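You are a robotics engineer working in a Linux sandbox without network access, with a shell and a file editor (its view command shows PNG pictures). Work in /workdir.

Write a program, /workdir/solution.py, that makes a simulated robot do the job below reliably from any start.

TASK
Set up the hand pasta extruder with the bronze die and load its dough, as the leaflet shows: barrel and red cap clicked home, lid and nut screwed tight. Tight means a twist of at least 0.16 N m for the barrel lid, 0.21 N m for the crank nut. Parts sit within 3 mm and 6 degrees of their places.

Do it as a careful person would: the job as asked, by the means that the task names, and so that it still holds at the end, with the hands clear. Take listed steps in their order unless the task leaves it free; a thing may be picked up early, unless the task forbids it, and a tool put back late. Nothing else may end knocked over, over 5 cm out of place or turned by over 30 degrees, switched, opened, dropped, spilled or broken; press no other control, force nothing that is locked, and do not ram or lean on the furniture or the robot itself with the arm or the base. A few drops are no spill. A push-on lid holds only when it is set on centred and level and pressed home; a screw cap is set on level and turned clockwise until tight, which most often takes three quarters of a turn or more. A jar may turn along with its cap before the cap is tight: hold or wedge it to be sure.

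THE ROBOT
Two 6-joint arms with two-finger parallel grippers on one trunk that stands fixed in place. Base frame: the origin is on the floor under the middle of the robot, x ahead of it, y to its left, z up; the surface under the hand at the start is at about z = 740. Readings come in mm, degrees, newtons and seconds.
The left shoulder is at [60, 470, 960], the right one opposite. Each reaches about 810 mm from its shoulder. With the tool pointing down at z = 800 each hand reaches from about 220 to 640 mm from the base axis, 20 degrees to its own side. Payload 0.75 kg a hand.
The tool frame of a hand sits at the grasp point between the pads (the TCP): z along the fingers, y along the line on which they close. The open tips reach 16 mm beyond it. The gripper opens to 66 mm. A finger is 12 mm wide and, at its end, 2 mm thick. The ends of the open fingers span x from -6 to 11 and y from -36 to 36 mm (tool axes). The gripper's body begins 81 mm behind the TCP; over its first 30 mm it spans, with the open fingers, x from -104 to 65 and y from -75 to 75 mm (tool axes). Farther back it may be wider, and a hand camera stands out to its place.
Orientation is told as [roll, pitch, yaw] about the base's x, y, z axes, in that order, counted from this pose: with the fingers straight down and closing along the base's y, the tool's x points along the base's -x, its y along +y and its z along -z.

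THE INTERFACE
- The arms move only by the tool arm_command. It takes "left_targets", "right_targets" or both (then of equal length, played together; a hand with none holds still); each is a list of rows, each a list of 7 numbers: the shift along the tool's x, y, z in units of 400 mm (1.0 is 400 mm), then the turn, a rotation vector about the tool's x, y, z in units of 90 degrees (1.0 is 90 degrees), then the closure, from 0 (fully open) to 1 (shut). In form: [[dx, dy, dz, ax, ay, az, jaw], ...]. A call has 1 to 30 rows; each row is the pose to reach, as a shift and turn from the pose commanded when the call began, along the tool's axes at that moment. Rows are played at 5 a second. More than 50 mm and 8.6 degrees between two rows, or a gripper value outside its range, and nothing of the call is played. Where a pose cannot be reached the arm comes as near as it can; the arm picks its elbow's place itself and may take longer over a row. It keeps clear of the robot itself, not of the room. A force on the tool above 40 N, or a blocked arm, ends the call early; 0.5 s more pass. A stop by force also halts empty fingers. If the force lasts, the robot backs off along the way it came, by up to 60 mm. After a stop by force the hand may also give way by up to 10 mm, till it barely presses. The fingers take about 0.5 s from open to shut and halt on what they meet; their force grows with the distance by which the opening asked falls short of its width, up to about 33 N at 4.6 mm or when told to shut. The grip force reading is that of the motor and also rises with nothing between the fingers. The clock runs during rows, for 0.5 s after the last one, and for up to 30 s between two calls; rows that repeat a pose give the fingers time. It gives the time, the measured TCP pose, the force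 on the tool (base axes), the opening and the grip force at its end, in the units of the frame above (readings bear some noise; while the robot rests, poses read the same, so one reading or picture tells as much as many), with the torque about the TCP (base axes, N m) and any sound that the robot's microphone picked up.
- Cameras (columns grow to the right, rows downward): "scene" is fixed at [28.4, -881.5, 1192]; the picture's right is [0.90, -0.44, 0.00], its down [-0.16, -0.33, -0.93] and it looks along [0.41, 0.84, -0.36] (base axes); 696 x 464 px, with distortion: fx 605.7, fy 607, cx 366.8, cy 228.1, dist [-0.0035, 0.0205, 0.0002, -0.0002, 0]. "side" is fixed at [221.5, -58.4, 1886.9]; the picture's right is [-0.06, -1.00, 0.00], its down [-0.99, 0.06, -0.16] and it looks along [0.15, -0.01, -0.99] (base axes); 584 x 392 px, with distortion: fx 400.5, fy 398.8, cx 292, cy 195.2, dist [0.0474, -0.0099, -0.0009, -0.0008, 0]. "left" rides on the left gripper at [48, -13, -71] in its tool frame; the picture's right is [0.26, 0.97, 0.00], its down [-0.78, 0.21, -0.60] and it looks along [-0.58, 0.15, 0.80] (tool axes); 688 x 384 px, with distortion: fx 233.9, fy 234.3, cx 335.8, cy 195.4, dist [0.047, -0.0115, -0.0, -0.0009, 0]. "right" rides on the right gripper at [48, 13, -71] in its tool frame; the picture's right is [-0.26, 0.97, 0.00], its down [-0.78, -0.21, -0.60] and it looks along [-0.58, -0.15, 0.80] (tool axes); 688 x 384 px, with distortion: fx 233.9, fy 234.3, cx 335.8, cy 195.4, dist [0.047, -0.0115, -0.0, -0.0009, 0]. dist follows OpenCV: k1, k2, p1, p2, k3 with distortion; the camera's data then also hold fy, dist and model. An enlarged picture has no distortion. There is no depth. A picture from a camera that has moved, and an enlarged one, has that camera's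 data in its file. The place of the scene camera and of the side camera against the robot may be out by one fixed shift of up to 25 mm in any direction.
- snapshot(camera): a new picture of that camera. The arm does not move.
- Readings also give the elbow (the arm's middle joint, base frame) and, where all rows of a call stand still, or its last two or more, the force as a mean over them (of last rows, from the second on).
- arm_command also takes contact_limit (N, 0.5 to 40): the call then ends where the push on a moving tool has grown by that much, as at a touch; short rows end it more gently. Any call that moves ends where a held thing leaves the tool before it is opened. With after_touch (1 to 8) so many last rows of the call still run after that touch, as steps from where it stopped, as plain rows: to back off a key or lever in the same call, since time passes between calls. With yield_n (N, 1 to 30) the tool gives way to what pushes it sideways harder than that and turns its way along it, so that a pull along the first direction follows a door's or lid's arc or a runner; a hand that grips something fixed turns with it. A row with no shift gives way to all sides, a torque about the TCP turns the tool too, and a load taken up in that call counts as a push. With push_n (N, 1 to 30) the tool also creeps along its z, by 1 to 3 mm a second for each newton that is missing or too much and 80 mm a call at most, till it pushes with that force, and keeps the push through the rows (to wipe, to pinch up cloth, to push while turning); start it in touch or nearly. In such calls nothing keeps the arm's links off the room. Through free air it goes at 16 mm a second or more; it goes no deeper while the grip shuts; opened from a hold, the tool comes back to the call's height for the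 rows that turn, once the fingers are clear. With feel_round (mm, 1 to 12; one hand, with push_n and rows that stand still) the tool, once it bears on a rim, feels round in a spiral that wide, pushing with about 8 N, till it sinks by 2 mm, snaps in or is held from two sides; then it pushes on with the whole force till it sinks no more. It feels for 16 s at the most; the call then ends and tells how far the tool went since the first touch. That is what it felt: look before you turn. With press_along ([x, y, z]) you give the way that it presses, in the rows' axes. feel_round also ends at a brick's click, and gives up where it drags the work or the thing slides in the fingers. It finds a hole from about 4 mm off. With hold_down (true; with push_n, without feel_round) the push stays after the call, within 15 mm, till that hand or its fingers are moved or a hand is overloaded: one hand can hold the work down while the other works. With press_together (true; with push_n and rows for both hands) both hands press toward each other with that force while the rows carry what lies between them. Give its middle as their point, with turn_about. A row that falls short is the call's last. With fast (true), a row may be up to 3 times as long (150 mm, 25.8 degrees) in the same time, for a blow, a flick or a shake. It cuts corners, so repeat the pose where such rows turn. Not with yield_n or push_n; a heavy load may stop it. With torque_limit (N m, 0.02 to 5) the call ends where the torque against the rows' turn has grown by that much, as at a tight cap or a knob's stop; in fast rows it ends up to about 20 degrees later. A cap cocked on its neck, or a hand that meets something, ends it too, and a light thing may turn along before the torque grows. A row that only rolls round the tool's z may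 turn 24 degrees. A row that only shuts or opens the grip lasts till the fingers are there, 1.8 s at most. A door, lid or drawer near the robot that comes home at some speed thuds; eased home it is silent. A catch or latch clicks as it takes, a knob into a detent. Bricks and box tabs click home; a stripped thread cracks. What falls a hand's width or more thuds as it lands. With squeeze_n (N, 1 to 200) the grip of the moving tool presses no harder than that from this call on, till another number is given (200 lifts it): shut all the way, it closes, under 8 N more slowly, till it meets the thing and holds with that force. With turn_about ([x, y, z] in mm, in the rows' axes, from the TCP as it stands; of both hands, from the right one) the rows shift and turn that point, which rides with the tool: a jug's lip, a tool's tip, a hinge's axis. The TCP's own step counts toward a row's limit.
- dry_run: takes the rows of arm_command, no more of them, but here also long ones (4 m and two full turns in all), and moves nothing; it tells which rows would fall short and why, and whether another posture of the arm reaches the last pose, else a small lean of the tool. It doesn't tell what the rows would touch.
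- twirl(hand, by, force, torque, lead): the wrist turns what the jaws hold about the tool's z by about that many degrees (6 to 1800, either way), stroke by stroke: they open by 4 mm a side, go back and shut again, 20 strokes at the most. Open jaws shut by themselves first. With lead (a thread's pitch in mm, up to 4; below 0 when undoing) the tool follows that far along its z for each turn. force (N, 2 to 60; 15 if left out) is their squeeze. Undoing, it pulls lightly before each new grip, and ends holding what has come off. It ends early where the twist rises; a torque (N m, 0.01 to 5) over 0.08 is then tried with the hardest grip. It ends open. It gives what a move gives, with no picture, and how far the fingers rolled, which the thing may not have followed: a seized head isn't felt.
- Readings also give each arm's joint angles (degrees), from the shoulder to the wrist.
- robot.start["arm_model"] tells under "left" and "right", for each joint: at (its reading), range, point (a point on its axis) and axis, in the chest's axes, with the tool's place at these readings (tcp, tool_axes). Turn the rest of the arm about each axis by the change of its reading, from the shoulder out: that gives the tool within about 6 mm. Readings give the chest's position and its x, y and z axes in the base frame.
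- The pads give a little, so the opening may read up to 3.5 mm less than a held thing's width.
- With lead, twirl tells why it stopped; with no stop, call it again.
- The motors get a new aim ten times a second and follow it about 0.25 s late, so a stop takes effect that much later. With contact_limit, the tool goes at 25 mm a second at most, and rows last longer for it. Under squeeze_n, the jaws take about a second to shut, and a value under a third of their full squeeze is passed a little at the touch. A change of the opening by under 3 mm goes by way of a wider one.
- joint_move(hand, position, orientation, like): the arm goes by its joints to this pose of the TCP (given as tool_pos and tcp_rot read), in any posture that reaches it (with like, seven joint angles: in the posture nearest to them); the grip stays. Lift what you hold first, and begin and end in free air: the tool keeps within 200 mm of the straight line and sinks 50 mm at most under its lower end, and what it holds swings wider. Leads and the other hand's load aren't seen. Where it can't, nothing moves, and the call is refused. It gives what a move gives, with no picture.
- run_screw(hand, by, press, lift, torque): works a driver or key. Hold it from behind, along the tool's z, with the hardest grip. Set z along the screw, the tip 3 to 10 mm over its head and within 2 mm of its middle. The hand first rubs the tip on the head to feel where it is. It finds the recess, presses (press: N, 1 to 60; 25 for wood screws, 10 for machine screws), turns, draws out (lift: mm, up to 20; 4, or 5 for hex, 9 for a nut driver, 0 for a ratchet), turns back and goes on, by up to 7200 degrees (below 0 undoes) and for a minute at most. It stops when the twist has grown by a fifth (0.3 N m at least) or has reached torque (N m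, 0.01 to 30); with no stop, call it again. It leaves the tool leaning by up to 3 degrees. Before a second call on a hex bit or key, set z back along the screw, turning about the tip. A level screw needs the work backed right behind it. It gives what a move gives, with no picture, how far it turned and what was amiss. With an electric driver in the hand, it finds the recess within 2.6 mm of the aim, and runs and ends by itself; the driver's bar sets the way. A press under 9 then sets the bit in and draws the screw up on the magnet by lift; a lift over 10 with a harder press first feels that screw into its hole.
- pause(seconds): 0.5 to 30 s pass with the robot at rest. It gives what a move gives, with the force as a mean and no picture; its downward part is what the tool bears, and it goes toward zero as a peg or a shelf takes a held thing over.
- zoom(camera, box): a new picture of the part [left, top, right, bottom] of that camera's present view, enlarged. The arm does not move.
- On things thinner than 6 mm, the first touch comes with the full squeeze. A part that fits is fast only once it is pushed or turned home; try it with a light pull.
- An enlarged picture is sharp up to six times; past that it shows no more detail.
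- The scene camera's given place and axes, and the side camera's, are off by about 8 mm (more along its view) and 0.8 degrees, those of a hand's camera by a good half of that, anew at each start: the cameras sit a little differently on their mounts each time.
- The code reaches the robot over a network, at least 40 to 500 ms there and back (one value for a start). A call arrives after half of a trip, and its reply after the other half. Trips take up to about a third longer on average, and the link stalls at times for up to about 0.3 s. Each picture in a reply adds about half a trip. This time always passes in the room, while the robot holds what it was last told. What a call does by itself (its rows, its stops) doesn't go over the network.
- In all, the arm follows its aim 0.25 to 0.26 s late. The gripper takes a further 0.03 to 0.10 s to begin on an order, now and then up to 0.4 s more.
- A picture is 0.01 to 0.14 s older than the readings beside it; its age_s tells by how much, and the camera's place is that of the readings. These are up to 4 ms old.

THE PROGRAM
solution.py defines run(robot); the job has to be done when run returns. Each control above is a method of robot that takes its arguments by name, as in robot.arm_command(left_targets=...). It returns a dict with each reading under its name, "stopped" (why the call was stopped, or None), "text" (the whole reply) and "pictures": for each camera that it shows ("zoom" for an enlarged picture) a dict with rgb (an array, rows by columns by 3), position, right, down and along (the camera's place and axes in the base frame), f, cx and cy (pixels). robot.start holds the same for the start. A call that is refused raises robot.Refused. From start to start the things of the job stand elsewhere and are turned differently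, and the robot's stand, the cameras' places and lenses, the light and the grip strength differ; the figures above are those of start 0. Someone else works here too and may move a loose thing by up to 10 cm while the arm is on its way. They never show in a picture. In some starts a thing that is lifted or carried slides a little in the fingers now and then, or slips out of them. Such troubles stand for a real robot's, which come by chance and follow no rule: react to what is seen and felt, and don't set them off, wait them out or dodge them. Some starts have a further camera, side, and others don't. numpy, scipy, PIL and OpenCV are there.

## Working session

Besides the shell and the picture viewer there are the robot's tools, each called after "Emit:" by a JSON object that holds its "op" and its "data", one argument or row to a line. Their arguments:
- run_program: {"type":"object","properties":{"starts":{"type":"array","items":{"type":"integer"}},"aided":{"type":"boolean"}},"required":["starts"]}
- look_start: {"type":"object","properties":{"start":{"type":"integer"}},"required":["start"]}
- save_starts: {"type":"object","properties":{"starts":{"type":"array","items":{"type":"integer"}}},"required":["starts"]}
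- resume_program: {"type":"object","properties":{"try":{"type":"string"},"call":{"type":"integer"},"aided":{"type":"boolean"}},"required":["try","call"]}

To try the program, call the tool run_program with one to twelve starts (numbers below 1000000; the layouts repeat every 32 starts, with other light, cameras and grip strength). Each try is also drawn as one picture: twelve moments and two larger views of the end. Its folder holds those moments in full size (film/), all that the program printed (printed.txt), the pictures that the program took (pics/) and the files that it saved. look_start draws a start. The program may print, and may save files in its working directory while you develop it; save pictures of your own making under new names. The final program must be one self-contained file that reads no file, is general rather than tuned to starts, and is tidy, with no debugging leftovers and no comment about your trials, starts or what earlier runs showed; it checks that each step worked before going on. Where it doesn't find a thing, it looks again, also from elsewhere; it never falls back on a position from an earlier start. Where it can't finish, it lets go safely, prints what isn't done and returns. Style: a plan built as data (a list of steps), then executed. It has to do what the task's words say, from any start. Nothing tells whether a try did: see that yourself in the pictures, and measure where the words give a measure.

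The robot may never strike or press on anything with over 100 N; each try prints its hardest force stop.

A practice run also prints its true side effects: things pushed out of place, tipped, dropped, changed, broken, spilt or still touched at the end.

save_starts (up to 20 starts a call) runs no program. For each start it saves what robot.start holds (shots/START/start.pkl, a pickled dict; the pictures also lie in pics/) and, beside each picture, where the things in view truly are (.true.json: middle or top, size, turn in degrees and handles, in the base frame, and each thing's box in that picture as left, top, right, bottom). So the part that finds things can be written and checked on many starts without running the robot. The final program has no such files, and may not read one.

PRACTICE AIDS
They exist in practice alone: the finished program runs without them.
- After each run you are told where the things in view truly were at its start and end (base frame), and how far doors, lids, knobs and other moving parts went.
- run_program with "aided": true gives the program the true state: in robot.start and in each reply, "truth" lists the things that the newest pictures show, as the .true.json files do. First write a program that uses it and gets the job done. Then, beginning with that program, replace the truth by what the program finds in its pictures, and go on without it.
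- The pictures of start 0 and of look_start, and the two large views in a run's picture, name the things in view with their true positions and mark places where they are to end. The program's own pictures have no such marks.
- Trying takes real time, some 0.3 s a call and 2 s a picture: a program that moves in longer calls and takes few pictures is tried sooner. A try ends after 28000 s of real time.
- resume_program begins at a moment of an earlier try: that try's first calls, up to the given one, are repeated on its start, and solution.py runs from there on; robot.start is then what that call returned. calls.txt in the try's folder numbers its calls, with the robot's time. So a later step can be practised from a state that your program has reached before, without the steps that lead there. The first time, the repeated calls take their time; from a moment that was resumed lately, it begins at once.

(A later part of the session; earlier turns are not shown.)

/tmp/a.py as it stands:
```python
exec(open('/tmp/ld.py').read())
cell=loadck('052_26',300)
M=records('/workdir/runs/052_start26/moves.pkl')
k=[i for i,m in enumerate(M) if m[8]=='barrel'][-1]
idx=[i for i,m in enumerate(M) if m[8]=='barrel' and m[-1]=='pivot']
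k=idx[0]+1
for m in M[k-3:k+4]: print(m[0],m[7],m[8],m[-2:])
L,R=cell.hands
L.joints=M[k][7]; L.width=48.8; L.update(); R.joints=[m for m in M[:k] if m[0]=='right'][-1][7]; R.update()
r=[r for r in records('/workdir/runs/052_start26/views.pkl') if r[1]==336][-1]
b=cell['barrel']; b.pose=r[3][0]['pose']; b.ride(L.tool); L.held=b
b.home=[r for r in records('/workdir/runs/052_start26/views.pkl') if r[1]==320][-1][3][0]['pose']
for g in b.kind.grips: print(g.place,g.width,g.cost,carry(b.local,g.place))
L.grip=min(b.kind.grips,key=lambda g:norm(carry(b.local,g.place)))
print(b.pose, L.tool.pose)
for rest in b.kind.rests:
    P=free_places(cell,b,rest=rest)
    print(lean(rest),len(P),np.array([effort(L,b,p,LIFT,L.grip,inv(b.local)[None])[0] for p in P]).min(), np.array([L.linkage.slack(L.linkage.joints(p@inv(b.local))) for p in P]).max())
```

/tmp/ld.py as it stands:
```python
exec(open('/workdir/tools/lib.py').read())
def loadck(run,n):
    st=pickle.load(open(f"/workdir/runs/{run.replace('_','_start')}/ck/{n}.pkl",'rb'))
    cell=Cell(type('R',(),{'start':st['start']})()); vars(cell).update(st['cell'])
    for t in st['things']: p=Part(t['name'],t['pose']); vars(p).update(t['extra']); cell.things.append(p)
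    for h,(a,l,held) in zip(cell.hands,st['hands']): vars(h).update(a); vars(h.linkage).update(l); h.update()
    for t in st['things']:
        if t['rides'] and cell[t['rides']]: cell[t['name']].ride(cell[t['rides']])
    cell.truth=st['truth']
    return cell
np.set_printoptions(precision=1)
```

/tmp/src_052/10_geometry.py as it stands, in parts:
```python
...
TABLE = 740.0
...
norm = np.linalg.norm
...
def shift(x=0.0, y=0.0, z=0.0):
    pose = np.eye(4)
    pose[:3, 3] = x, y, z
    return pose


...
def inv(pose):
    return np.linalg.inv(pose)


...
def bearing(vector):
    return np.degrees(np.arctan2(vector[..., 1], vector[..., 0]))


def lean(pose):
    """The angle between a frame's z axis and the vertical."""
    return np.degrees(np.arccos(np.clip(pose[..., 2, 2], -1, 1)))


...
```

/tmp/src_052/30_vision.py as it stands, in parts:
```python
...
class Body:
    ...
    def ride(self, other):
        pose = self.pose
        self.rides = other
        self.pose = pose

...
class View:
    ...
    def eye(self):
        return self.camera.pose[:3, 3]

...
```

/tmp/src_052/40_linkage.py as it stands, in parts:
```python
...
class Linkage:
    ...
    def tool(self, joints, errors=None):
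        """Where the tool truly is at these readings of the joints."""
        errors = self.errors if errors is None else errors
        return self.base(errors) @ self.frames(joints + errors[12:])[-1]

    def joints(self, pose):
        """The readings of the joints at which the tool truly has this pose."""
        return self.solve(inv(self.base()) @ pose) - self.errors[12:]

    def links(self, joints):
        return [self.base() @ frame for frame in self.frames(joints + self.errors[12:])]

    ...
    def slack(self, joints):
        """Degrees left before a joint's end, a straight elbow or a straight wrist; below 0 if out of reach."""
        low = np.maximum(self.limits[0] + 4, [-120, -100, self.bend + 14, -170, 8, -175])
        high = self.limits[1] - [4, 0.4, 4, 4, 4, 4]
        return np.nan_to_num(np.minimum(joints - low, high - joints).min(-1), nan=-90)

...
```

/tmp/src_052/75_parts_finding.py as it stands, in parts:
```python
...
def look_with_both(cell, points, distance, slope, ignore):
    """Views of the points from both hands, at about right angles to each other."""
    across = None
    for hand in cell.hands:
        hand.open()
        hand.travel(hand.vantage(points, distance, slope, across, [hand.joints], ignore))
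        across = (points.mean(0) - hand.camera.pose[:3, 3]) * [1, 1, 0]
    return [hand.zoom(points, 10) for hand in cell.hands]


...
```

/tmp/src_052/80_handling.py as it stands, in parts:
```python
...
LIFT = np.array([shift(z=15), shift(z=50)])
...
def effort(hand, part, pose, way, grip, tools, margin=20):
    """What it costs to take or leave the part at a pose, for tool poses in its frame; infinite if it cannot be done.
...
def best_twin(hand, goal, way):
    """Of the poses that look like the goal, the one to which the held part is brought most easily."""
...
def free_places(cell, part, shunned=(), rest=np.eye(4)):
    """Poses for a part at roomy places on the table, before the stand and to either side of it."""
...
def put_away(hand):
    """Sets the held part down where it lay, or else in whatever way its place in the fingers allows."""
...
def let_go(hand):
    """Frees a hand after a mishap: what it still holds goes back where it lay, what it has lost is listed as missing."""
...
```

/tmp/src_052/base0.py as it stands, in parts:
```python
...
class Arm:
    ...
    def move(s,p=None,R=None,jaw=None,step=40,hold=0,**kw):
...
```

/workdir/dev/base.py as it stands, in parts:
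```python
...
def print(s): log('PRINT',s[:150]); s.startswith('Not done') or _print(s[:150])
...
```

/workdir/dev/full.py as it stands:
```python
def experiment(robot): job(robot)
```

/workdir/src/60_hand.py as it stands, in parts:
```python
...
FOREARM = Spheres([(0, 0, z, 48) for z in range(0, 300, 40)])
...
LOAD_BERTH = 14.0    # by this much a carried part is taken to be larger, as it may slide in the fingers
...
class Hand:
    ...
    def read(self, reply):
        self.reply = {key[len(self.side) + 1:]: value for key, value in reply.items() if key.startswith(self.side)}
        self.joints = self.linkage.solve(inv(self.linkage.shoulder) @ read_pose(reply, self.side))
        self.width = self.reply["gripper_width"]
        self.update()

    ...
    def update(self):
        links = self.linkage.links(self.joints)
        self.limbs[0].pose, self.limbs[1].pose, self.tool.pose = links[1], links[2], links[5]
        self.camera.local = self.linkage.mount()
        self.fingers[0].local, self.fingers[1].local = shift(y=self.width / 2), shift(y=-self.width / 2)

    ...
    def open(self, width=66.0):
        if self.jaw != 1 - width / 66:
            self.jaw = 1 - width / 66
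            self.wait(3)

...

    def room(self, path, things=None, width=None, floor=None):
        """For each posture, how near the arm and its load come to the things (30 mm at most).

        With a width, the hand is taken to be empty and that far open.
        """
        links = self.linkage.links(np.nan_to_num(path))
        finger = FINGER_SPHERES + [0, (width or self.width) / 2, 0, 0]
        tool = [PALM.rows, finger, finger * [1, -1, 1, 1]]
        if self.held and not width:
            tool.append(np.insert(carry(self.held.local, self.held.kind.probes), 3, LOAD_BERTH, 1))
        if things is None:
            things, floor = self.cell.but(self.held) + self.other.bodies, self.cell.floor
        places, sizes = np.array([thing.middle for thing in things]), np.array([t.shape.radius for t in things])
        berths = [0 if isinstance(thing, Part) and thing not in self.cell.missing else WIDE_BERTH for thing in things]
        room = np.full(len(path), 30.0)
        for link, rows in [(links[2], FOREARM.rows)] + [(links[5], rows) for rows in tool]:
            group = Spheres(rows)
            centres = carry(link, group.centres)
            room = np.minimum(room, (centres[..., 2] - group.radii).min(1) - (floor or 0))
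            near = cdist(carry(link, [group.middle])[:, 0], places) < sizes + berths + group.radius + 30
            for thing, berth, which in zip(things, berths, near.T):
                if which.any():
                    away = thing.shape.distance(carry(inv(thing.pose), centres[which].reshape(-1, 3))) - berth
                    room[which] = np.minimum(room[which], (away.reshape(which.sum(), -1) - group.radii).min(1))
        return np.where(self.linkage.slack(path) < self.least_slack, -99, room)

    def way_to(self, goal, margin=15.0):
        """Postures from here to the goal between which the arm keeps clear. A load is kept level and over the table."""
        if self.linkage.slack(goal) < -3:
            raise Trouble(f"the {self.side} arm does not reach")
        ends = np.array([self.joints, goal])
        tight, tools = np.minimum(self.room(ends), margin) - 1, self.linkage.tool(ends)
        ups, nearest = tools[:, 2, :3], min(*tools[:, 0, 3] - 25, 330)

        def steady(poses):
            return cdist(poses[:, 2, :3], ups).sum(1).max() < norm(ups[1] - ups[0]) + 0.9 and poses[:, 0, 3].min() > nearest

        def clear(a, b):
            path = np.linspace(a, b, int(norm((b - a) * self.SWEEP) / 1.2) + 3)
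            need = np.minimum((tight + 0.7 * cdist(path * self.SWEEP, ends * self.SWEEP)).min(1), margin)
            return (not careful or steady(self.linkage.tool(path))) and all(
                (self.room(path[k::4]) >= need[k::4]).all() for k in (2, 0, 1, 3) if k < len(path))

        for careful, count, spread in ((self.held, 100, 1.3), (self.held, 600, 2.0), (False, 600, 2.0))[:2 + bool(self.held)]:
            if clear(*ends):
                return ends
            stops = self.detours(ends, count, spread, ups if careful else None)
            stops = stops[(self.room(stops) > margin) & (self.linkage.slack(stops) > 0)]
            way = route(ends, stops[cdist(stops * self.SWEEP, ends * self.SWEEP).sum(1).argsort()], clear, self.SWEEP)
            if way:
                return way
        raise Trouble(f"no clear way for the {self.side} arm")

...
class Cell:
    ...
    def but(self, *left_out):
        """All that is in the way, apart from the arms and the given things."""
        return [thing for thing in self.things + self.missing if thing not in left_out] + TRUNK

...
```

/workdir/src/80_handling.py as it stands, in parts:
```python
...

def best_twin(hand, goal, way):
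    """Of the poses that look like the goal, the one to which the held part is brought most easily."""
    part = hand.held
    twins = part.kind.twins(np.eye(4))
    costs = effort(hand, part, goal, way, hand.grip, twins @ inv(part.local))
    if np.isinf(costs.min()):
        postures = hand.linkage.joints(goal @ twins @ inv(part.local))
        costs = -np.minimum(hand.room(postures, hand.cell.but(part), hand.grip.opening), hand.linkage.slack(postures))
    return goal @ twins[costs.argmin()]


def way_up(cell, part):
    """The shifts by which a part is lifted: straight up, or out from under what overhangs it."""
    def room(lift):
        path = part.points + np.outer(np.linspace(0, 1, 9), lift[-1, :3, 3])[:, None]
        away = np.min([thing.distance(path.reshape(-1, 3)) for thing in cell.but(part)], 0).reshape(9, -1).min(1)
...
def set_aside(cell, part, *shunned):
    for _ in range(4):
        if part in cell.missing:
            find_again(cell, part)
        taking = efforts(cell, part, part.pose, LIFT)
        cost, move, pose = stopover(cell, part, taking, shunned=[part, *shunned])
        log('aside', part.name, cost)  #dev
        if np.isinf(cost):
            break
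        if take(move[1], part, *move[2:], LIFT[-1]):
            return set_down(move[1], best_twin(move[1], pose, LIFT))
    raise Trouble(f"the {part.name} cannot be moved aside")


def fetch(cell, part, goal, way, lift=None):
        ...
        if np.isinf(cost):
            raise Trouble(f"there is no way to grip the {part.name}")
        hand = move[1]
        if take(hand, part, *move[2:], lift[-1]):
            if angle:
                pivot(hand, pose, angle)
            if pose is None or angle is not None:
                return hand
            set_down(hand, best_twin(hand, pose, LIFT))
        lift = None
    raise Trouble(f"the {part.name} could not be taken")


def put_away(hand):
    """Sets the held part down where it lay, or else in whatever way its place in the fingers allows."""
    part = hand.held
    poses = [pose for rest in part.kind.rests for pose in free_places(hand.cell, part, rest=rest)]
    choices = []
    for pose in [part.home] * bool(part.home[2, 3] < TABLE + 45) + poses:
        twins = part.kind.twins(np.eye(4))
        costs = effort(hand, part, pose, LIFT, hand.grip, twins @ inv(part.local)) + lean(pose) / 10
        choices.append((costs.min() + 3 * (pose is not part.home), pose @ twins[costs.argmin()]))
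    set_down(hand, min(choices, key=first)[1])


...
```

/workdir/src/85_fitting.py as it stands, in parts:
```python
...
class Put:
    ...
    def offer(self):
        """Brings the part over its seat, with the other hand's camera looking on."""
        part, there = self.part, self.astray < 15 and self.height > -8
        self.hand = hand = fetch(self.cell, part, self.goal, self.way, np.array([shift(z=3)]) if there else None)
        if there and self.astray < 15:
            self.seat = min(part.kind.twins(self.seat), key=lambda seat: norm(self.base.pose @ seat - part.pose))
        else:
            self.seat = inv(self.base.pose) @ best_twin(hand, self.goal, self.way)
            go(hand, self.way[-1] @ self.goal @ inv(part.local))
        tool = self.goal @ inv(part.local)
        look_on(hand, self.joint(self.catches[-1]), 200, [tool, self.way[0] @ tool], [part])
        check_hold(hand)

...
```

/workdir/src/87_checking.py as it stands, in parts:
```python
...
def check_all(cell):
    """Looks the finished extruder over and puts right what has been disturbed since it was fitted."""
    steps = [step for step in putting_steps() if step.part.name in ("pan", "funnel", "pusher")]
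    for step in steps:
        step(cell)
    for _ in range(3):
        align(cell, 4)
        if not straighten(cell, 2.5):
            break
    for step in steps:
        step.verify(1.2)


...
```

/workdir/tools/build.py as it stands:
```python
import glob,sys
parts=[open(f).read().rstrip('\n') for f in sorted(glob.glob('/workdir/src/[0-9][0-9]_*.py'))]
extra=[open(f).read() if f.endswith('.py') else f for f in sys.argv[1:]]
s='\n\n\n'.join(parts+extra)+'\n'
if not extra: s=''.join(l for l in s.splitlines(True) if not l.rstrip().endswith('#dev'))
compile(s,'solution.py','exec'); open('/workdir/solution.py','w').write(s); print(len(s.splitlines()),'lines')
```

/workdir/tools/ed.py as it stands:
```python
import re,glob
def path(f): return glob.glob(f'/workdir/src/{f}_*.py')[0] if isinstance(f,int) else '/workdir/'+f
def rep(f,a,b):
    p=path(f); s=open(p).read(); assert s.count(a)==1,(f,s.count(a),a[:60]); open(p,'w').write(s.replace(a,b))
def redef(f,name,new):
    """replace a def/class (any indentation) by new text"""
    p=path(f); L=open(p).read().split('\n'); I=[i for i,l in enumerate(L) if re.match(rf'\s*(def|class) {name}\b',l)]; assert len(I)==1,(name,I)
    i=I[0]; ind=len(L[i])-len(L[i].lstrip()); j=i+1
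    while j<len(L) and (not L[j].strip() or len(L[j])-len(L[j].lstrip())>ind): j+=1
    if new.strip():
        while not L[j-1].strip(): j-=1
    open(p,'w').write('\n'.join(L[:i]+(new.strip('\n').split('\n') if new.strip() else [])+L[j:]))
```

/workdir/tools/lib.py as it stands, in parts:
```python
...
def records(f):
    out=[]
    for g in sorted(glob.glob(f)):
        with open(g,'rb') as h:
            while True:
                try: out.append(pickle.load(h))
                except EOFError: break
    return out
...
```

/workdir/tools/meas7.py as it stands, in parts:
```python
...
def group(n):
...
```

```bash
cd /workdir; export OMP_NUM_THREADS=1; cat > /tmp/e.py <<'E'
exec(open('tools/ed.py').read())
redef(80,'best_twin','''def best_twin(hand, goal, way):
    """Of the poses that look like the goal, the one to which the held part is brought most easily, and the effort.

    If none seems possible, it is the one that leaves the most room and reach.
    """
    part = hand.held
    twins = part.kind.twins(np.eye(4))
    costs, spare = effort(hand, part, goal, way, hand.grip, twins @ inv(part.local)), np.inf
    for pose in (goal, way[-1] @ goal):
        postures = hand.linkage.joints(pose @ twins @ inv(part.local))
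        room = hand.room(postures, hand.cell.but(part), hand.grip.opening, TABLE)
        spare = np.minimum(spare, np.minimum(room, hand.linkage.slack(postures)))
    costs = np.minimum(costs, 200 - spare)
    return goal @ twins[costs.argmin()], costs.min()
''')
redef(80,'put_away','''def put_away(hand):
    """Sets the held part down where it lay, or else in whatever way its place in the fingers allows."""
    part, cell, choices = hand.held, hand.cell, []
    places = [place for rest in part.kind.rests for place in free_places(cell, part, rest=rest)]
    for place in [part.home] * bool(part.home[2, 3] < TABLE + 45) + places:
        pose, cost = best_twin(hand, place, LIFT)
        choices.append((cost + lean(pose) / 10 + cell.random.uniform(1, 5) * (place is not part.home), pose))
    set_down(hand, min(choices, key=first)[1])
''')
rep(80,'best_twin(move[1], pose, LIFT))','best_twin(move[1], pose, LIFT)[0])')
rep(80,'set_down(hand, best_twin(hand, pose, LIFT))','set_down(hand, best_twin(hand, pose, LIFT)[0])')
rep(85,'best_twin(hand, self.goal, self.way)','best_twin(hand, self.goal, self.way)[0]')
rep(90,'''        try:
            step(cell)
            return None
''','''        try:
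            for hand in cell.hands:
                let_go(hand)
            step(cell)
            return None
''')
E
python3 /tmp/e.py; grep -n "best_twin" src/*.py tools/*.py | cut -c1-120; cat >> /tmp/a.py <<'E'
def set_down(h,p): print('down',p[:3,3],lean(p),bearing(p[:,0]), h.way_to(h.linkage.joints(LIFT[-1]@p@inv(b.local))))
put_away(L)
E
python3 /tmp/a.py | tail -3; cat src/70_finding.py src/75_parts_finding.py; cat tools/dryall; grep -n "def slack" -A14 src/40_linkage.py
```

```text
src/80_handling.py:63:def best_twin(hand, goal, way):
src/80_handling.py:313:            return set_down(move[1], best_twin(move[1], pose, LIFT)[0])
src/80_handling.py:345:            set_down(hand, best_twin(hand, pose, LIFT)[0])
src/80_handling.py:355:        pose, cost = best_twin(hand, place, LIFT)
src/85_fitting.py:134:            self.seat = inv(self.base.pose) @ best_twin(hand, self.goal, self.way)[0]
92.70303010072934 8 inf -20.28208291733064
92.68551086393275 8 inf 36.14094809262674
down [326.1 173.2 740. ] 0.0 90.0 [array([ -60.2,   37.5,   83. ,   20.6,  103.9, -153.8]), array([-62.2, -24.7, 107.3,  42.1,  72.8, -64.9]), array([-43.1, -28.4, 129.7, -15.9,  29.3,  17.5]), array([-30.1,  29.1,  90.5, -38.3,  94.9, 136.4]), array([-30.3,  37.5,  82.2, -36.1,  96.8, 139. ])]
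# ---------------------------------------------------------------- finding things

OVERLOOKS = [((330, 430, 1070), (-20, 0, 22)), ((500, 310, 1060), (24, 4, -14)), ((300, 140, 1080), (-18, 4, 26))]
PARKING = (290, 500, 1090)
TIP = [*itertools.product((-2.1, 7.8), (33.3, 35.3), [17.3]), *itertools.product((-9.5, 14.9), (34.5, 45.2), [-12.7])]
OPEN_TIPS = [Body(Shape(Hull(np.multiply(TIP, [1, side, 1]), 1)), np.eye(4)) for side in (1, -1)]


def own_side(hand, place):
    return np.multiply(place, [1, 1 if hand.side == "left" else -1, 1])


def park(hand):
    posture = hand.linkage.joints(pointing(own_side(hand, PARKING), 0, 10))
    if np.abs(posture - hand.joints).max() > 5:
        hand.travel(posture)


def go(hand, pose):
    """Takes the tool to a pose by a clear way; the other arm makes room if it has to."""
    posture = hand.linkage.joints(pose)
    if hand.room([posture], hand.other.bodies)[0] < 30 or norm(pose[:3, 3] - hand.other.tool.middle) < 270:
        park(hand.other)
    try:
        hand.travel(posture)
    except Stopped:
        raise
    except Trouble:
        park(hand.other)
        hand.travel(posture)


def overlook(hand):
    """Wide views of the table from above, each with the posture in which it was taken."""
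    park(hand.other)
    hand.open()
    shots = []
    for place, tilts in OVERLOOKS:
        postures = hand.linkage.joints(pointing(own_side(hand, place), 0, tilts))
        for posture in postures[hand.room(postures) > 20]:
            hand.travel(posture)
            shots.append((hand.joints, hand.zoom()))
    return shots


def sight_stand(hand, guess):
    """The stand's pose as this hand sees it, the camera's pose against it, and the covariance of that."""
    stand, known = Part("stand", guess), len(hand.linkage.sightings)
    view = hand.zoom(stand.points, 20 if known > 2 else 50)
    view.screens = [screen for screen in view.screens if screen.name != "stand"]
    spot = places(stand.kind, np.eye(4), [Palette(view)], stand.middle, 70, 1)[0][1] @ shift(*stand.shape.middle)
    yaws = [bearing(guess[:, 0])] if known else sorted(wrap(bearing(spot[:, 0]) + np.arange(0, 360, 90)), key=abs)
    believed = view.camera.pose
    for dx, dy, yaw in itertools.product((0, -18, 18), (0, -18, 18), yaws):
        stand.pose = shift(dx, dy) @ shift(*spot[:3, 3]) @ turn("z", yaw) @ shift(*-stand.shape.middle)
        view.camera.pose = believed
        fit([(view, stand)], {stand: loose(15, 8, 2, 8)}, (16, 10, 6))
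        level = shift(*stand.pose[:2, 3], TABLE) @ turn("z", bearing(stand.pose[:, 0]))
        stand.pose, view.camera.pose = level, level @ inv(stand.pose) @ believed
        spread = fit([(view, stand)], {view.camera: loose(30, 30, 5, 5)}, (5, 3, 1.5, 0.8), 600)[view.camera]
        if Outline(view, stand, 600).support() > 0.62:
            return stand.pose, view.camera.pose, 4 * spread
    raise Trouble("the stand is not made out")


def sight_fingers(hand, views):
    """The camera's place on the hand, told by the open fingertips in the mean of some wide views."""
    view, fits = views[0], []
    picture = dict(rgb=np.mean([view.rgb for view in views], 0), f=view.f, cx=view.centre[0], cy=view.centre[1])
    for offset in (-4, 0, 4):
        view = View(picture, Body(None, shift(-offset / 2, 0, offset) @ hand.linkage.mount()))
        fit([(view, tip) for tip in OPEN_TIPS], {view.camera: loose(5)}, (3, 2, 1, 0.6, 0.4))
        fits.append((sum(Outline(view, tip).support(0.2) for tip in OPEN_TIPS), *view.eye))
    return max(fits)[1:]


def calibrate(hand, shots):
    """Finds the stand and looks at it from several postures to learn the arm's errors."""
    cell, linkage = hand.cell, hand.linkage
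    guesses = [pose for _, pose in places(KINDS["stand"], np.eye(4), [Palette(view) for _, view in shots], count=3)]
    for attempt in range(18):
        if len(linkage.sightings) == 8:
            return linkage.remount(sight_fingers(hand, [view for _, view in shots]))
        stand = cell["stand"] if linkage.sightings else Part("stand", guesses[attempt // 2 % 3])
        visited = [joints for joints, _, _ in linkage.sightings]
        hand.travel(hand.vantage(stand.points, 360 - 12 * len(visited), 55, ignore=cell.things, unlike=visited))
        try:
            seen, camera, spread = sight_stand(hand, stand.pose)
        except Trouble:
            continue
        if not cell["stand"]:
            cell.things.append(Part("stand", seen))
        linkage.calibrate(hand.joints, cell["stand"].pose @ inv(seen) @ camera, spread)
        hand.update()
    raise Trouble("the stand is not found")


def get_bearings(cell):
    """Takes wide views of the table and calibrates both arms."""
    shots = {}
    for hand in cell.hands:
        shots[hand] = overlook(hand)
        calibrate(hand, shots[hand])
    left, right = (hand.linkage.base()[:2, 3] for hand in cell.hands)
    drawn = np.mean([hand.linkage.shoulder[:2, 3] for hand in cell.hands], 0)
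    correction = shift(*drawn) @ turn("z", 90 - bearing(left - right)) @ shift(*-(left + right) / 2)
    cell["stand"].pose = correction @ cell["stand"].pose
    for hand in cell.hands:
        hand.linkage.recentre(correction)
        hand.update()
        for joints, view in shots[hand]:
            tool = hand.linkage.tool(joints)
            view.camera.pose = tool @ hand.camera.local
            view.screens[:2] = [Body(finger.shape, tool @ finger.local) for finger in hand.fingers]
    cell.views = [view for hand in cell.hands for _, view in shots[hand]]
    cell.things.append(Part("wall", cell["stand"].pose @ shift(0, 690)))
    cell.missing = [Part(name, cell["stand"].pose) for name in LOOSE]
    log('calibrated', cell['stand'].pose[:2, 3], *[x for h in cell.hands for x in (h.camera.local[:3, 3], h.linkage.errors[12:])])  #dev
# ---------------------------------------------------------------- finding the parts

CAMERA_DOUBT = loose(0.7, 0.7, 0.15, 0.15)
SEEN = 0.6    # the share of a model's edges that a close look has to confirm
IN_HAND = (3, 3, 4, 4)
SLIDES = np.array([shift(x, 0, z) for x in (0, -8, 8) for z in (0, -8, 8)] + list(turn("y", (-40, -26, -13, 13, 26, 40))))
TIPS = np.array([turn("x", x) @ turn("y", y) for x in (0, -7, 7) for y in (0, -7, 7)])
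SHIFTS = np.array([shift(z=z) for z in (-27, -18, -9, 9)])


def doubt(part, across, up, tip, spin):
    """The covariance of a part's pose; a round part is kept from turning about its axis."""
    covariance = loose(across, up, tip, spin)
    if not part.kind.period:
        axis = part.pose[:3, 2]
        keep = np.eye(3) - 0.999 * (np.eye(3) if part.kind is KINDS["ball"] else np.outer(axis, axis))
        covariance[3:, 3:] = keep @ covariance[3:, 3:] @ keep
    return covariance


def at_rest(part):
    """How far off the known pose of a part may be that lies somewhere."""
    return 8, 2, 0.3 if lean(part.pose) < 2 and part.pose[2, 3] < TABLE + 4 else 2, 8


def all_ways(kind, rests, step):
    """The resting poses, turned all round by steps, with the thing's middle over the origin."""
    return np.array([turn("z", yaw) @ kind.centred(rest) for rest in rests
                     for yaw in range(0, 360 if kind.period or 1 < lean(rest) < 179 else 1, step)])


def spun(part):
    """A part's pose and, unless it is round, some that are turned a little about its axis."""
    return part.pose @ turn("z", (0, -26, -13, 13, 26) if part.kind.period else [0])


def match(views, part, play, poses, least=SEEN):
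    """Fits a part to the views from each of the poses and keeps the best fit, if that is confirmed at `least`.

    Returns how well it is confirmed, or else 0.
    """
    before, cameras, fits = part.pose, {view.camera: view.camera.pose for view in views[1:]}, []
    for pose in poses:
        part.pose = pose
        fit([(view, part) for view in views], {part: doubt(part, *play)} | dict.fromkeys(cameras, CAMERA_DOUBT),
            (8, 5, 3, 1.5, 0.8)[play[0] < 5:])
        fits.append((confirmed(views, [part], 0.25) - min(0.003 * norm(gap(poses[0], part.pose)), 0.06), part.pose))
        for camera, place in cameras.items():
            camera.pose = place
    support, pose = max(fits, key=first)
    part.pose = pose; log('  sight', part.name, gap(before, part.pose), support, len(poses), len(views)); show('sight' + part.name, views, [part])  #dev
    part.pose = pose if support >= least else before
    return support * (support >= least)


def hunt(views, part, pads=None, least=0.0):
    """Like `match`, for a part that may be far from its known pose: it is shifted and turned while the fit improves.

    `pads` is the frame of the fingers' pads, if it is held.
    """
    before, support = part.pose, 0
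    for _ in range(4):
        frame = part.pose if pads is None else pads
        poses = [*spun(part), *part.pose @ SHIFTS, *frame @ (TIPS if pads is None else SLIDES)[1:] @ inv(frame) @ part.pose]
        last, support = support, match(views, part, IN_HAND, poses, 0)
        if support > 0.85 or support < last + 0.03:
            break
    part.pose = part.pose if support >= least else before
    return support * (support >= least)


def sight(hand, part, play):
    """Looks at a part from where the hand is and corrects its pose. Tells whether it was seen there."""
    return match([hand.zoom(part.points, 12)], part, play, spun(part))


def look_at(cell, points, distance, slope, **wishes):
    """Takes the hand on that side to where it sees the points."""
    hand = max(cell.hands, key=lambda hand: own_side(hand, points.mean(0))[1])
    if norm((hand.other.tool.middle - points.mean(0))[:2]) < 330:
        park(hand.other)
    hand.open()
    go(hand, hand.linkage.tool(hand.vantage(points, distance, slope, **wishes)))
    return hand


def look_with_both(cell, points, distance, slope, ignore):
    """Views of the points from both hands, at about right angles to each other."""
    across = None
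    for hand in cell.hands:
        hand.open()
        hand.travel(hand.vantage(points, distance, slope, across, [hand.joints], ignore))
        across = (points.mean(0) - hand.camera.pose[:3, 3]) * [1, 1, 0]
    return [hand.zoom(points, 10) for hand in cell.hands]


def sweep(ghost, views, poses, half):
    """Slides a model over the table from each of the poses. Returns the (score, pose) that most edges agree with."""
    steps = np.array(list(itertools.product(*[np.arange(-half, half + 1, 3.0)] * 2, [0])))
    best, before = (-np.inf, None), ghost.pose
    for pose in poses:
        ghost.pose, total, count = pose, np.zeros(len(steps)), 0.6
        for view in views:
            line = Outline(view, ghost, 90)
            if len(line.rows) > 3:
                line.project()
                pixels = np.clip(view.project(line.points + steps[:, None])[0] + 0.5, 0, view.size - 1).astype(int)
                facing = np.int32(bearing(line.across) / 22.5 + 8.5) % 8
                total += line.share * view.grain[facing, pixels[..., 1], pixels[..., 0]].mean(1)
                count += line.share
        best = max(best, (total.max() / count / 100, shift(*steps[total.argmax()]) @ pose), key=first)
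    ghost.pose = before
    return best


class Search:
    """The search for loose things in some wide views of a stretch of the table."""

    def __init__(self, cell, views, middle=None, half=(280, 600)):
        self.cell, self.views, self.palettes = cell, views, [Palette(view, cell["stand"]) for view in views]
        self.middle, self.half = carry(cell["stand"].pose, (30, 0, 0)) if middle is None else middle, np.array(half)
        for thing in list(cell.things):
            self.know(thing)

    def know(self, thing):
        for palette in self.palettes:
            palette.leave_out(thing)
            palette.view.screens += [thing] * (thing not in palette.view.screens)
        self.cell.note(thing)

    def views_of(self, ghost):
        return sorted(self.views, key=lambda view: -Outline(view, ghost, 30).share / norm(view.eye - ghost.middle))[:6]

    def refine(self, ghost, tip):
        fit([(view, ghost) for view in self.views_of(ghost)], {ghost: doubt(ghost, 5, 3, tip, 6)}, (7, 5, 3), 120)

    def find_leaflet(self):
        leaflet = Part("leaflet", self.cell["stand"].pose @ shift(210))
        leaflet.pose = sweep(leaflet, self.views_of(leaflet)[::2], leaflet.pose @ turn("z", range(-10, 11, 2)), 150)[1]
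        self.refine(leaflet, 0.1)
        self.know(leaflet)

    def spots(self, kind, rests, count):
        """Places that have the colour of a thing, the likeliest first."""
        found = [choice for rest in rests for choice in places(kind, rest, self.palettes, self.middle, self.half, count)]
        spots = []
        for _, pose in sorted(found, key=first, reverse=True):
            spot = np.r_[carry(pose, kind.shape.middle)[:2], TABLE]
            if all(norm(spot - other) > 35 for other in spots):
                spots.append(spot)
        return spots[:count]

    def guesses(self, part, rests, spots, half, step=9):
        """Poses near the spots that agree with the views' edges: sure ones at once, the best of the others at last."""
        ghost, unsure, poses = Part(part.name, part.pose), [], all_ways(part.kind, rests, step)
        for spot in spots:
            ghost.pose = shift(*spot) @ poses[0]
            score, pose = sweep(ghost, self.views_of(ghost)[::2], shift(*spot) @ poses, half)
            log('  guess', part.name, spot, score, carry(pose, part.shape.middle), lean(pose))  #dev
            if score > 0.3:
                yield pose
            elif score > 0.12:
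                unsure.append((score, pose))
        yield from (pose for _, pose in sorted(unsure, key=first, reverse=True)[:3])

    def way_round(self, ghost):
        """Decides by two close views which way round a part lies. Tells whether they confirm it in any."""
        points, spot = ghost.points, shift(*ghost.middle[:2], ghost.points[:, 2].min())
        views = [look_at(self.cell, points, 190, slope).zoom(points, 15) for slope in (70, 35)]
        rivals = [] if ghost.kind.period else spot @ all_ways(ghost.kind, ghost.kind.rests, 30)
        match(views, ghost, (6, 4, 2, 15), [*rivals, *spot @ turn("z", (0, 180)) @ inv(spot) @ ghost.pose], 0)
        return hunt(views, ghost, least=0.65)

    def find(self, part, poses, tip=0.5, fallen=False):
        """Has a close look at each pose until the part is seen there. Tells whether it was."""
        for pose in poses:
            ghost = Part(part.name, pose)
            self.refine(ghost, tip)
            others = [thing for thing in self.cell.things if thing.name not in ("block", "wall")]
            inside = np.any([thing.distance(ghost.points) < 2 for thing in others], 0)
            hits, seen = sum(palette.count(part.kind.colour, ghost.points) for palette in self.palettes)
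            log('  check', part.name, inside.mean(), hits / max(seen, 1))  #dev
            if inside.mean() < 0.55 and hits >= 0.2 * seen:
                view = look_at(self.cell, ghost.points, 260, 55).zoom(ghost.points, 12)
                if match([view], ghost, at_rest(ghost), [ghost.pose], 0.4 if fallen else SEEN) and (
                        not fallen or self.way_round(ghost)):
                    part.pose = ghost.pose
                    self.know(part)
                    return True
        return False

    def quickly(self, part):
        rests = part.kind.rests[:3 if part.name in ("barrel", "crank") else 1]
        return self.find(part, self.guesses(part, rests, self.spots(part.kind, rests, 3), 45))

    def thoroughly(self, part, spots=()):
        spots = self.spots(part.kind, part.kind.rests, 5 - len(spots)) + list(spots)
        return self.find(part, self.guesses(part, part.kind.rests, spots, 66), fallen=len(part.kind.rests) > 1)

    def as_leaning(self, part):
        rolls = range(0, part.kind.period or 1, 30)
        rests = [part.kind.lowered(turn("x", tip) @ turn("z", roll)) for tip in (15, 35, 55, 72) for roll in rolls]
        return self.find(part, self.guesses(part, rests, self.spots(part.kind, part.kind.rests, 3), 54, 15), 10)


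def survey(cell):
    """Finds all that is on the table."""
    search = Search(cell, cell.views)
    if not cell["leaflet"]:
        search.find_leaflet()
    for look in (search.quickly, search.thoroughly, search.as_leaning):
        cell.missing = [part for part in list(cell.missing) if not look(part) and part.kind.grips]
    for part in list(cell.missing):
        find_again(cell, part)
    cell.floor, cell.views = TABLE, []


def find_again(cell, part):
    """Looks for a missing part round where it was last known, and then all over the table."""
    last, views = np.r_[part.middle[:2], TABLE], []
    for hand in cell.hands:
        hand.rise()
    cell.floor = TABLE + 2 * part.shape.radius
    try:
        area, postures = last + carry(turn("z", ALL_ROUND[::2]), [(40, 0, 5), (110, 0, 5)]).reshape(-1, 3), []
        for _ in range(5):
            hand = look_at(cell, area, 320, 65, unlike=postures)
            postures.append(hand.joints)
            views.append(hand.zoom())
        near = Search(cell, views, last, 170)
        on_stand = [last + RAILS * UP] if norm(last - cell["stand"].middle) < 190 else []
        if not near.thoroughly(part, [last] + on_stand):
            far = Search(cell, views + [view for hand in cell.hands for _, view in overlook(hand)])
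            if not (far.thoroughly(part) or near.as_leaning(part)):
                raise Trouble(f"the {part.name} is not found")
    finally:
        cell.floor = TABLE
#!/bin/bash
export OMP_NUM_THREADS=1 OPENBLAS_NUM_THREADS=1; cd /workdir
printf '%s\n' "$@" | xargs -P2 -n1 python3 tools/dry.py 2>&1 | sed 's/there is no way to grip/NOGRIP/g; s/bring_out[a-z_]*/OUT/' | sort -V
102:    def slack(self, joints):
103-        """Degrees left before a joint's end, a straight elbow or a straight wrist; below 0 if out of reach."""
104-        low = np.maximum(self.limits[0] + 4, [-120, -100, self.bend + 14, -170, 8, -175])
105-        high = self.limits[1] - [4, 0.4, 4, 4, 4, 4]
106-        return np.nan_to_num(np.minimum(joints - low, high - joints).min(-1), nan=-90)
107-
108-    def calibrate(self, joints, camera_pose, covariance):
109-        """Takes in one more measured pose of the camera and fits the errors to all of them."""
110-        self.sightings.append((joints, camera_pose, inv(np.linalg.cholesky(covariance + loose(0.1, 0.1, 0.02, 0.02)))))
111-        self.refit()
112-
113-    def recentre(self, correction):
114-        """Moves all that was measured by a correction that brings the shoulder near its drawn place."""
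115-        self.sightings = [(joints, correction @ pose, whiten) for joints, pose, whiten in self.sightings]
116-        self.errors[:6] = gap(self.shoulder, correction @ self.base())
```

```bash
cd /workdir; export OMP_NUM_THREADS=1; cat > /tmp/e.py <<'E'
exec(open('tools/ed.py').read())
rep(60,'''    def room(self, path, things=None, width=None, floor=None):
        """For each posture, how near the arm and its load come to the things (30 mm at most).

        With a width, the hand is taken to be empty and that far open.
        """
''','''    def room(self, path, things=None, width=None, floor=None):
        """For each posture, how near the arm and its load come to the things (30 mm at most).

        With a width, the hand is taken to be empty and that far open.
        """
        return self.gaps(path, things, width, floor).min(1)

    def gaps(self, path, things=None, width=None, floor=None):
        """Like `room`, but with a column for each piece of the arm or its load against each thing or the floor."""
''')
rep(60,'''        room = np.full(len(path), 30.0)
        for link, rows in [(links[2], FOREARM.rows)] + [(links[5], rows) for rows in tool]:
''','''        gaps = np.full((len(tool) + 1, len(things) + 1, len(path)), 30.0)
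        for link, rows, columns in zip([links[2]] + [links[5]] * len(tool), [FOREARM.rows] + tool, gaps):
''')
rep(60,'''            room = np.minimum(room, (centres[..., 2] - group.radii).min(1) - (floor or 0))
''','''            columns[-1] = (centres[..., 2] - group.radii).min(1) - (floor or 0)
''')
rep(60,'''for thing, berth, which in zip(things, berths, near.T):''','''for thing, berth, which, column in zip(things, berths, near.T, columns):''')
rep(60,'''room[which] = np.minimum(room[which], (away.reshape(which.sum(), -1) - group.radii).min(1))''','''column[which] = (away.reshape(which.sum(), -1) - group.radii).min(1)''')
rep(60,'''self.least_slack, -99, room)''','''self.least_slack, -99, np.minimum(np.vstack(gaps), 30)).T''')
rep(60,'''        """Postures from here to the goal between which the arm keeps clear. A load is kept level and over the table."""
''','''        """Postures from here to the goal between which the arm keeps clear, less so only near ends that are tight.

        If that can be done, a load is kept level and over the table, and nothing is grazed that the ends don't graze.
        """
''')
rep(60,'''        tight, tools = np.minimum(self.room(ends), margin) - 1, self.linkage.tool(ends)
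''','''        gaps, tools = self.gaps(ends), self.linkage.tool(ends)
''')
rep(60,'''            return cdist(poses[:, 2, :3], ups).sum(1).max() < norm(ups[1] - ups[0]) + 0.9 and poses[:, 0, 3].min() > nearest
''','''            sway = cdist(poses[:, 2, :3], ups).sum(1).max() - norm(ups[1] - ups[0])
            return sway < 0.9 and poses[:, 0, 3].min() > nearest
''')
rep(60,'''            need = np.minimum((tight + 0.7 * cdist(path * self.SWEEP, ends * self.SWEEP)).min(1), margin)
            return (not careful or steady(self.linkage.tool(path))) and all(
                (self.room(path[k::4]) >= need[k::4]).all() for k in (2, 0, 1, 3) if k < len(path))

        for careful, count, spread in ((self.held, 100, 1.3), (self.held, 600, 2.0), (False, 600, 2.0))[:2 + bool(self.held)]:
''','''            need = np.minimum((tight + 0.7 * cdist(path * self.SWEEP, ends * self.SWEEP)[..., None]).min(1), margin)
            return (not level or steady(self.linkage.tool(path))) and all(
                (self.gaps(path[k::4]) >= need[k::4]).all() for k in (2, 0, 1, 3) if k < len(path))

        for careful, count, spread in ((True, 100, 1.3), (True, 600, 2.0), (False, 600, 2.0)):
            level = careful and self.held
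            tight = np.minimum(gaps, np.clip(gaps.min(1, keepdims=True), 0 if careful else -LOAD_BERTH, margin)) - 1
''')
rep(60,'''ups if careful else None)''','''ups if level else None)''')
rep(80,'''    costs = np.minimum(costs, 200 - spare)
''','''    costs = np.minimum(costs, 200 - spare + np.nan_to_num(np.abs(postures - hand.joints).max(1)) / 30)
''')
E
python3 /tmp/e.py; python3 /tmp/a.py | tail -1; cat > /tmp/b.py <<'E'
exec(open('/tmp/ld.py').read())
M=records('/workdir/runs/052_start29/moves.pkl')
m=[m for m in M if m[8]=='nut' and m[-1]=='lower'][0]
cell=loadck('052_29',471); h=cell.hands[1]; h.joints=m[1]; h.width=27; h.update()
n=cell['nut']; n.pose=cell['auger'].pose@shift(z=213); n.ride(h.tool); h.held=n; h.grip=n.kind.grips[0]
w=h.way_to(m[2][-1]); print(np.array(w)); print([h.room(np.linspace(a,b,30)).min() for a,b in zip(w,w[1:])])
E
python3 /tmp/b.py; time tools/dryall 2 14 | cut -c1-400
```

```text
down [326.1 173.2 740. ] 0.0 90.0 [array([ -60.2,   37.5,   83. ,   20.6,  103.9, -153.8]), array([-62.2, -24.7, 107.3,  42.1,  72.8, -64.9]), array([-43.1, -28.4, 129.7, -15.9,  29.3,  17.5]), array([-30.1,  29.1,  90.5, -38.3,  94.9, 136.4]), array([-30.3,  37.5,  82.2, -36.1,  96.8, 139. ])]
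[[  46.1   45.2   21.8    7.7   84.4  -14.6]
 [  48.6   37.7   31.2    7.4   82.4  -14.2]
 [  41.4   21.6   76.9   29.7   73.4  -82. ]
 [  28.5   23.5  115.    36.5   54.4 -133.4]]
[np.float64(12.561047363281006), np.float64(16.08516387769878), np.float64(30.0)]
L2 ring[471 100] 1317s cpu91 | OUT: 24s | stand_the_barrel_upright: HIT right/lid -2 in straighten
L14 ring[471  50] 1243s cpu84 | OUT: 20s | stand_the_barrel_upright: HIT right/lid -2 in straighten
real	1m45.736s
user	2m52.242s
sys	0m4.785s
```

```bash
cd /workdir; python3 tools/build.py dev/base.py dev/full.py; cp -r src /tmp/src_053; df -h /workdir | tail -1
```

```text
2835 lines
/dev/vda        252G   12G   70G  15% /
```

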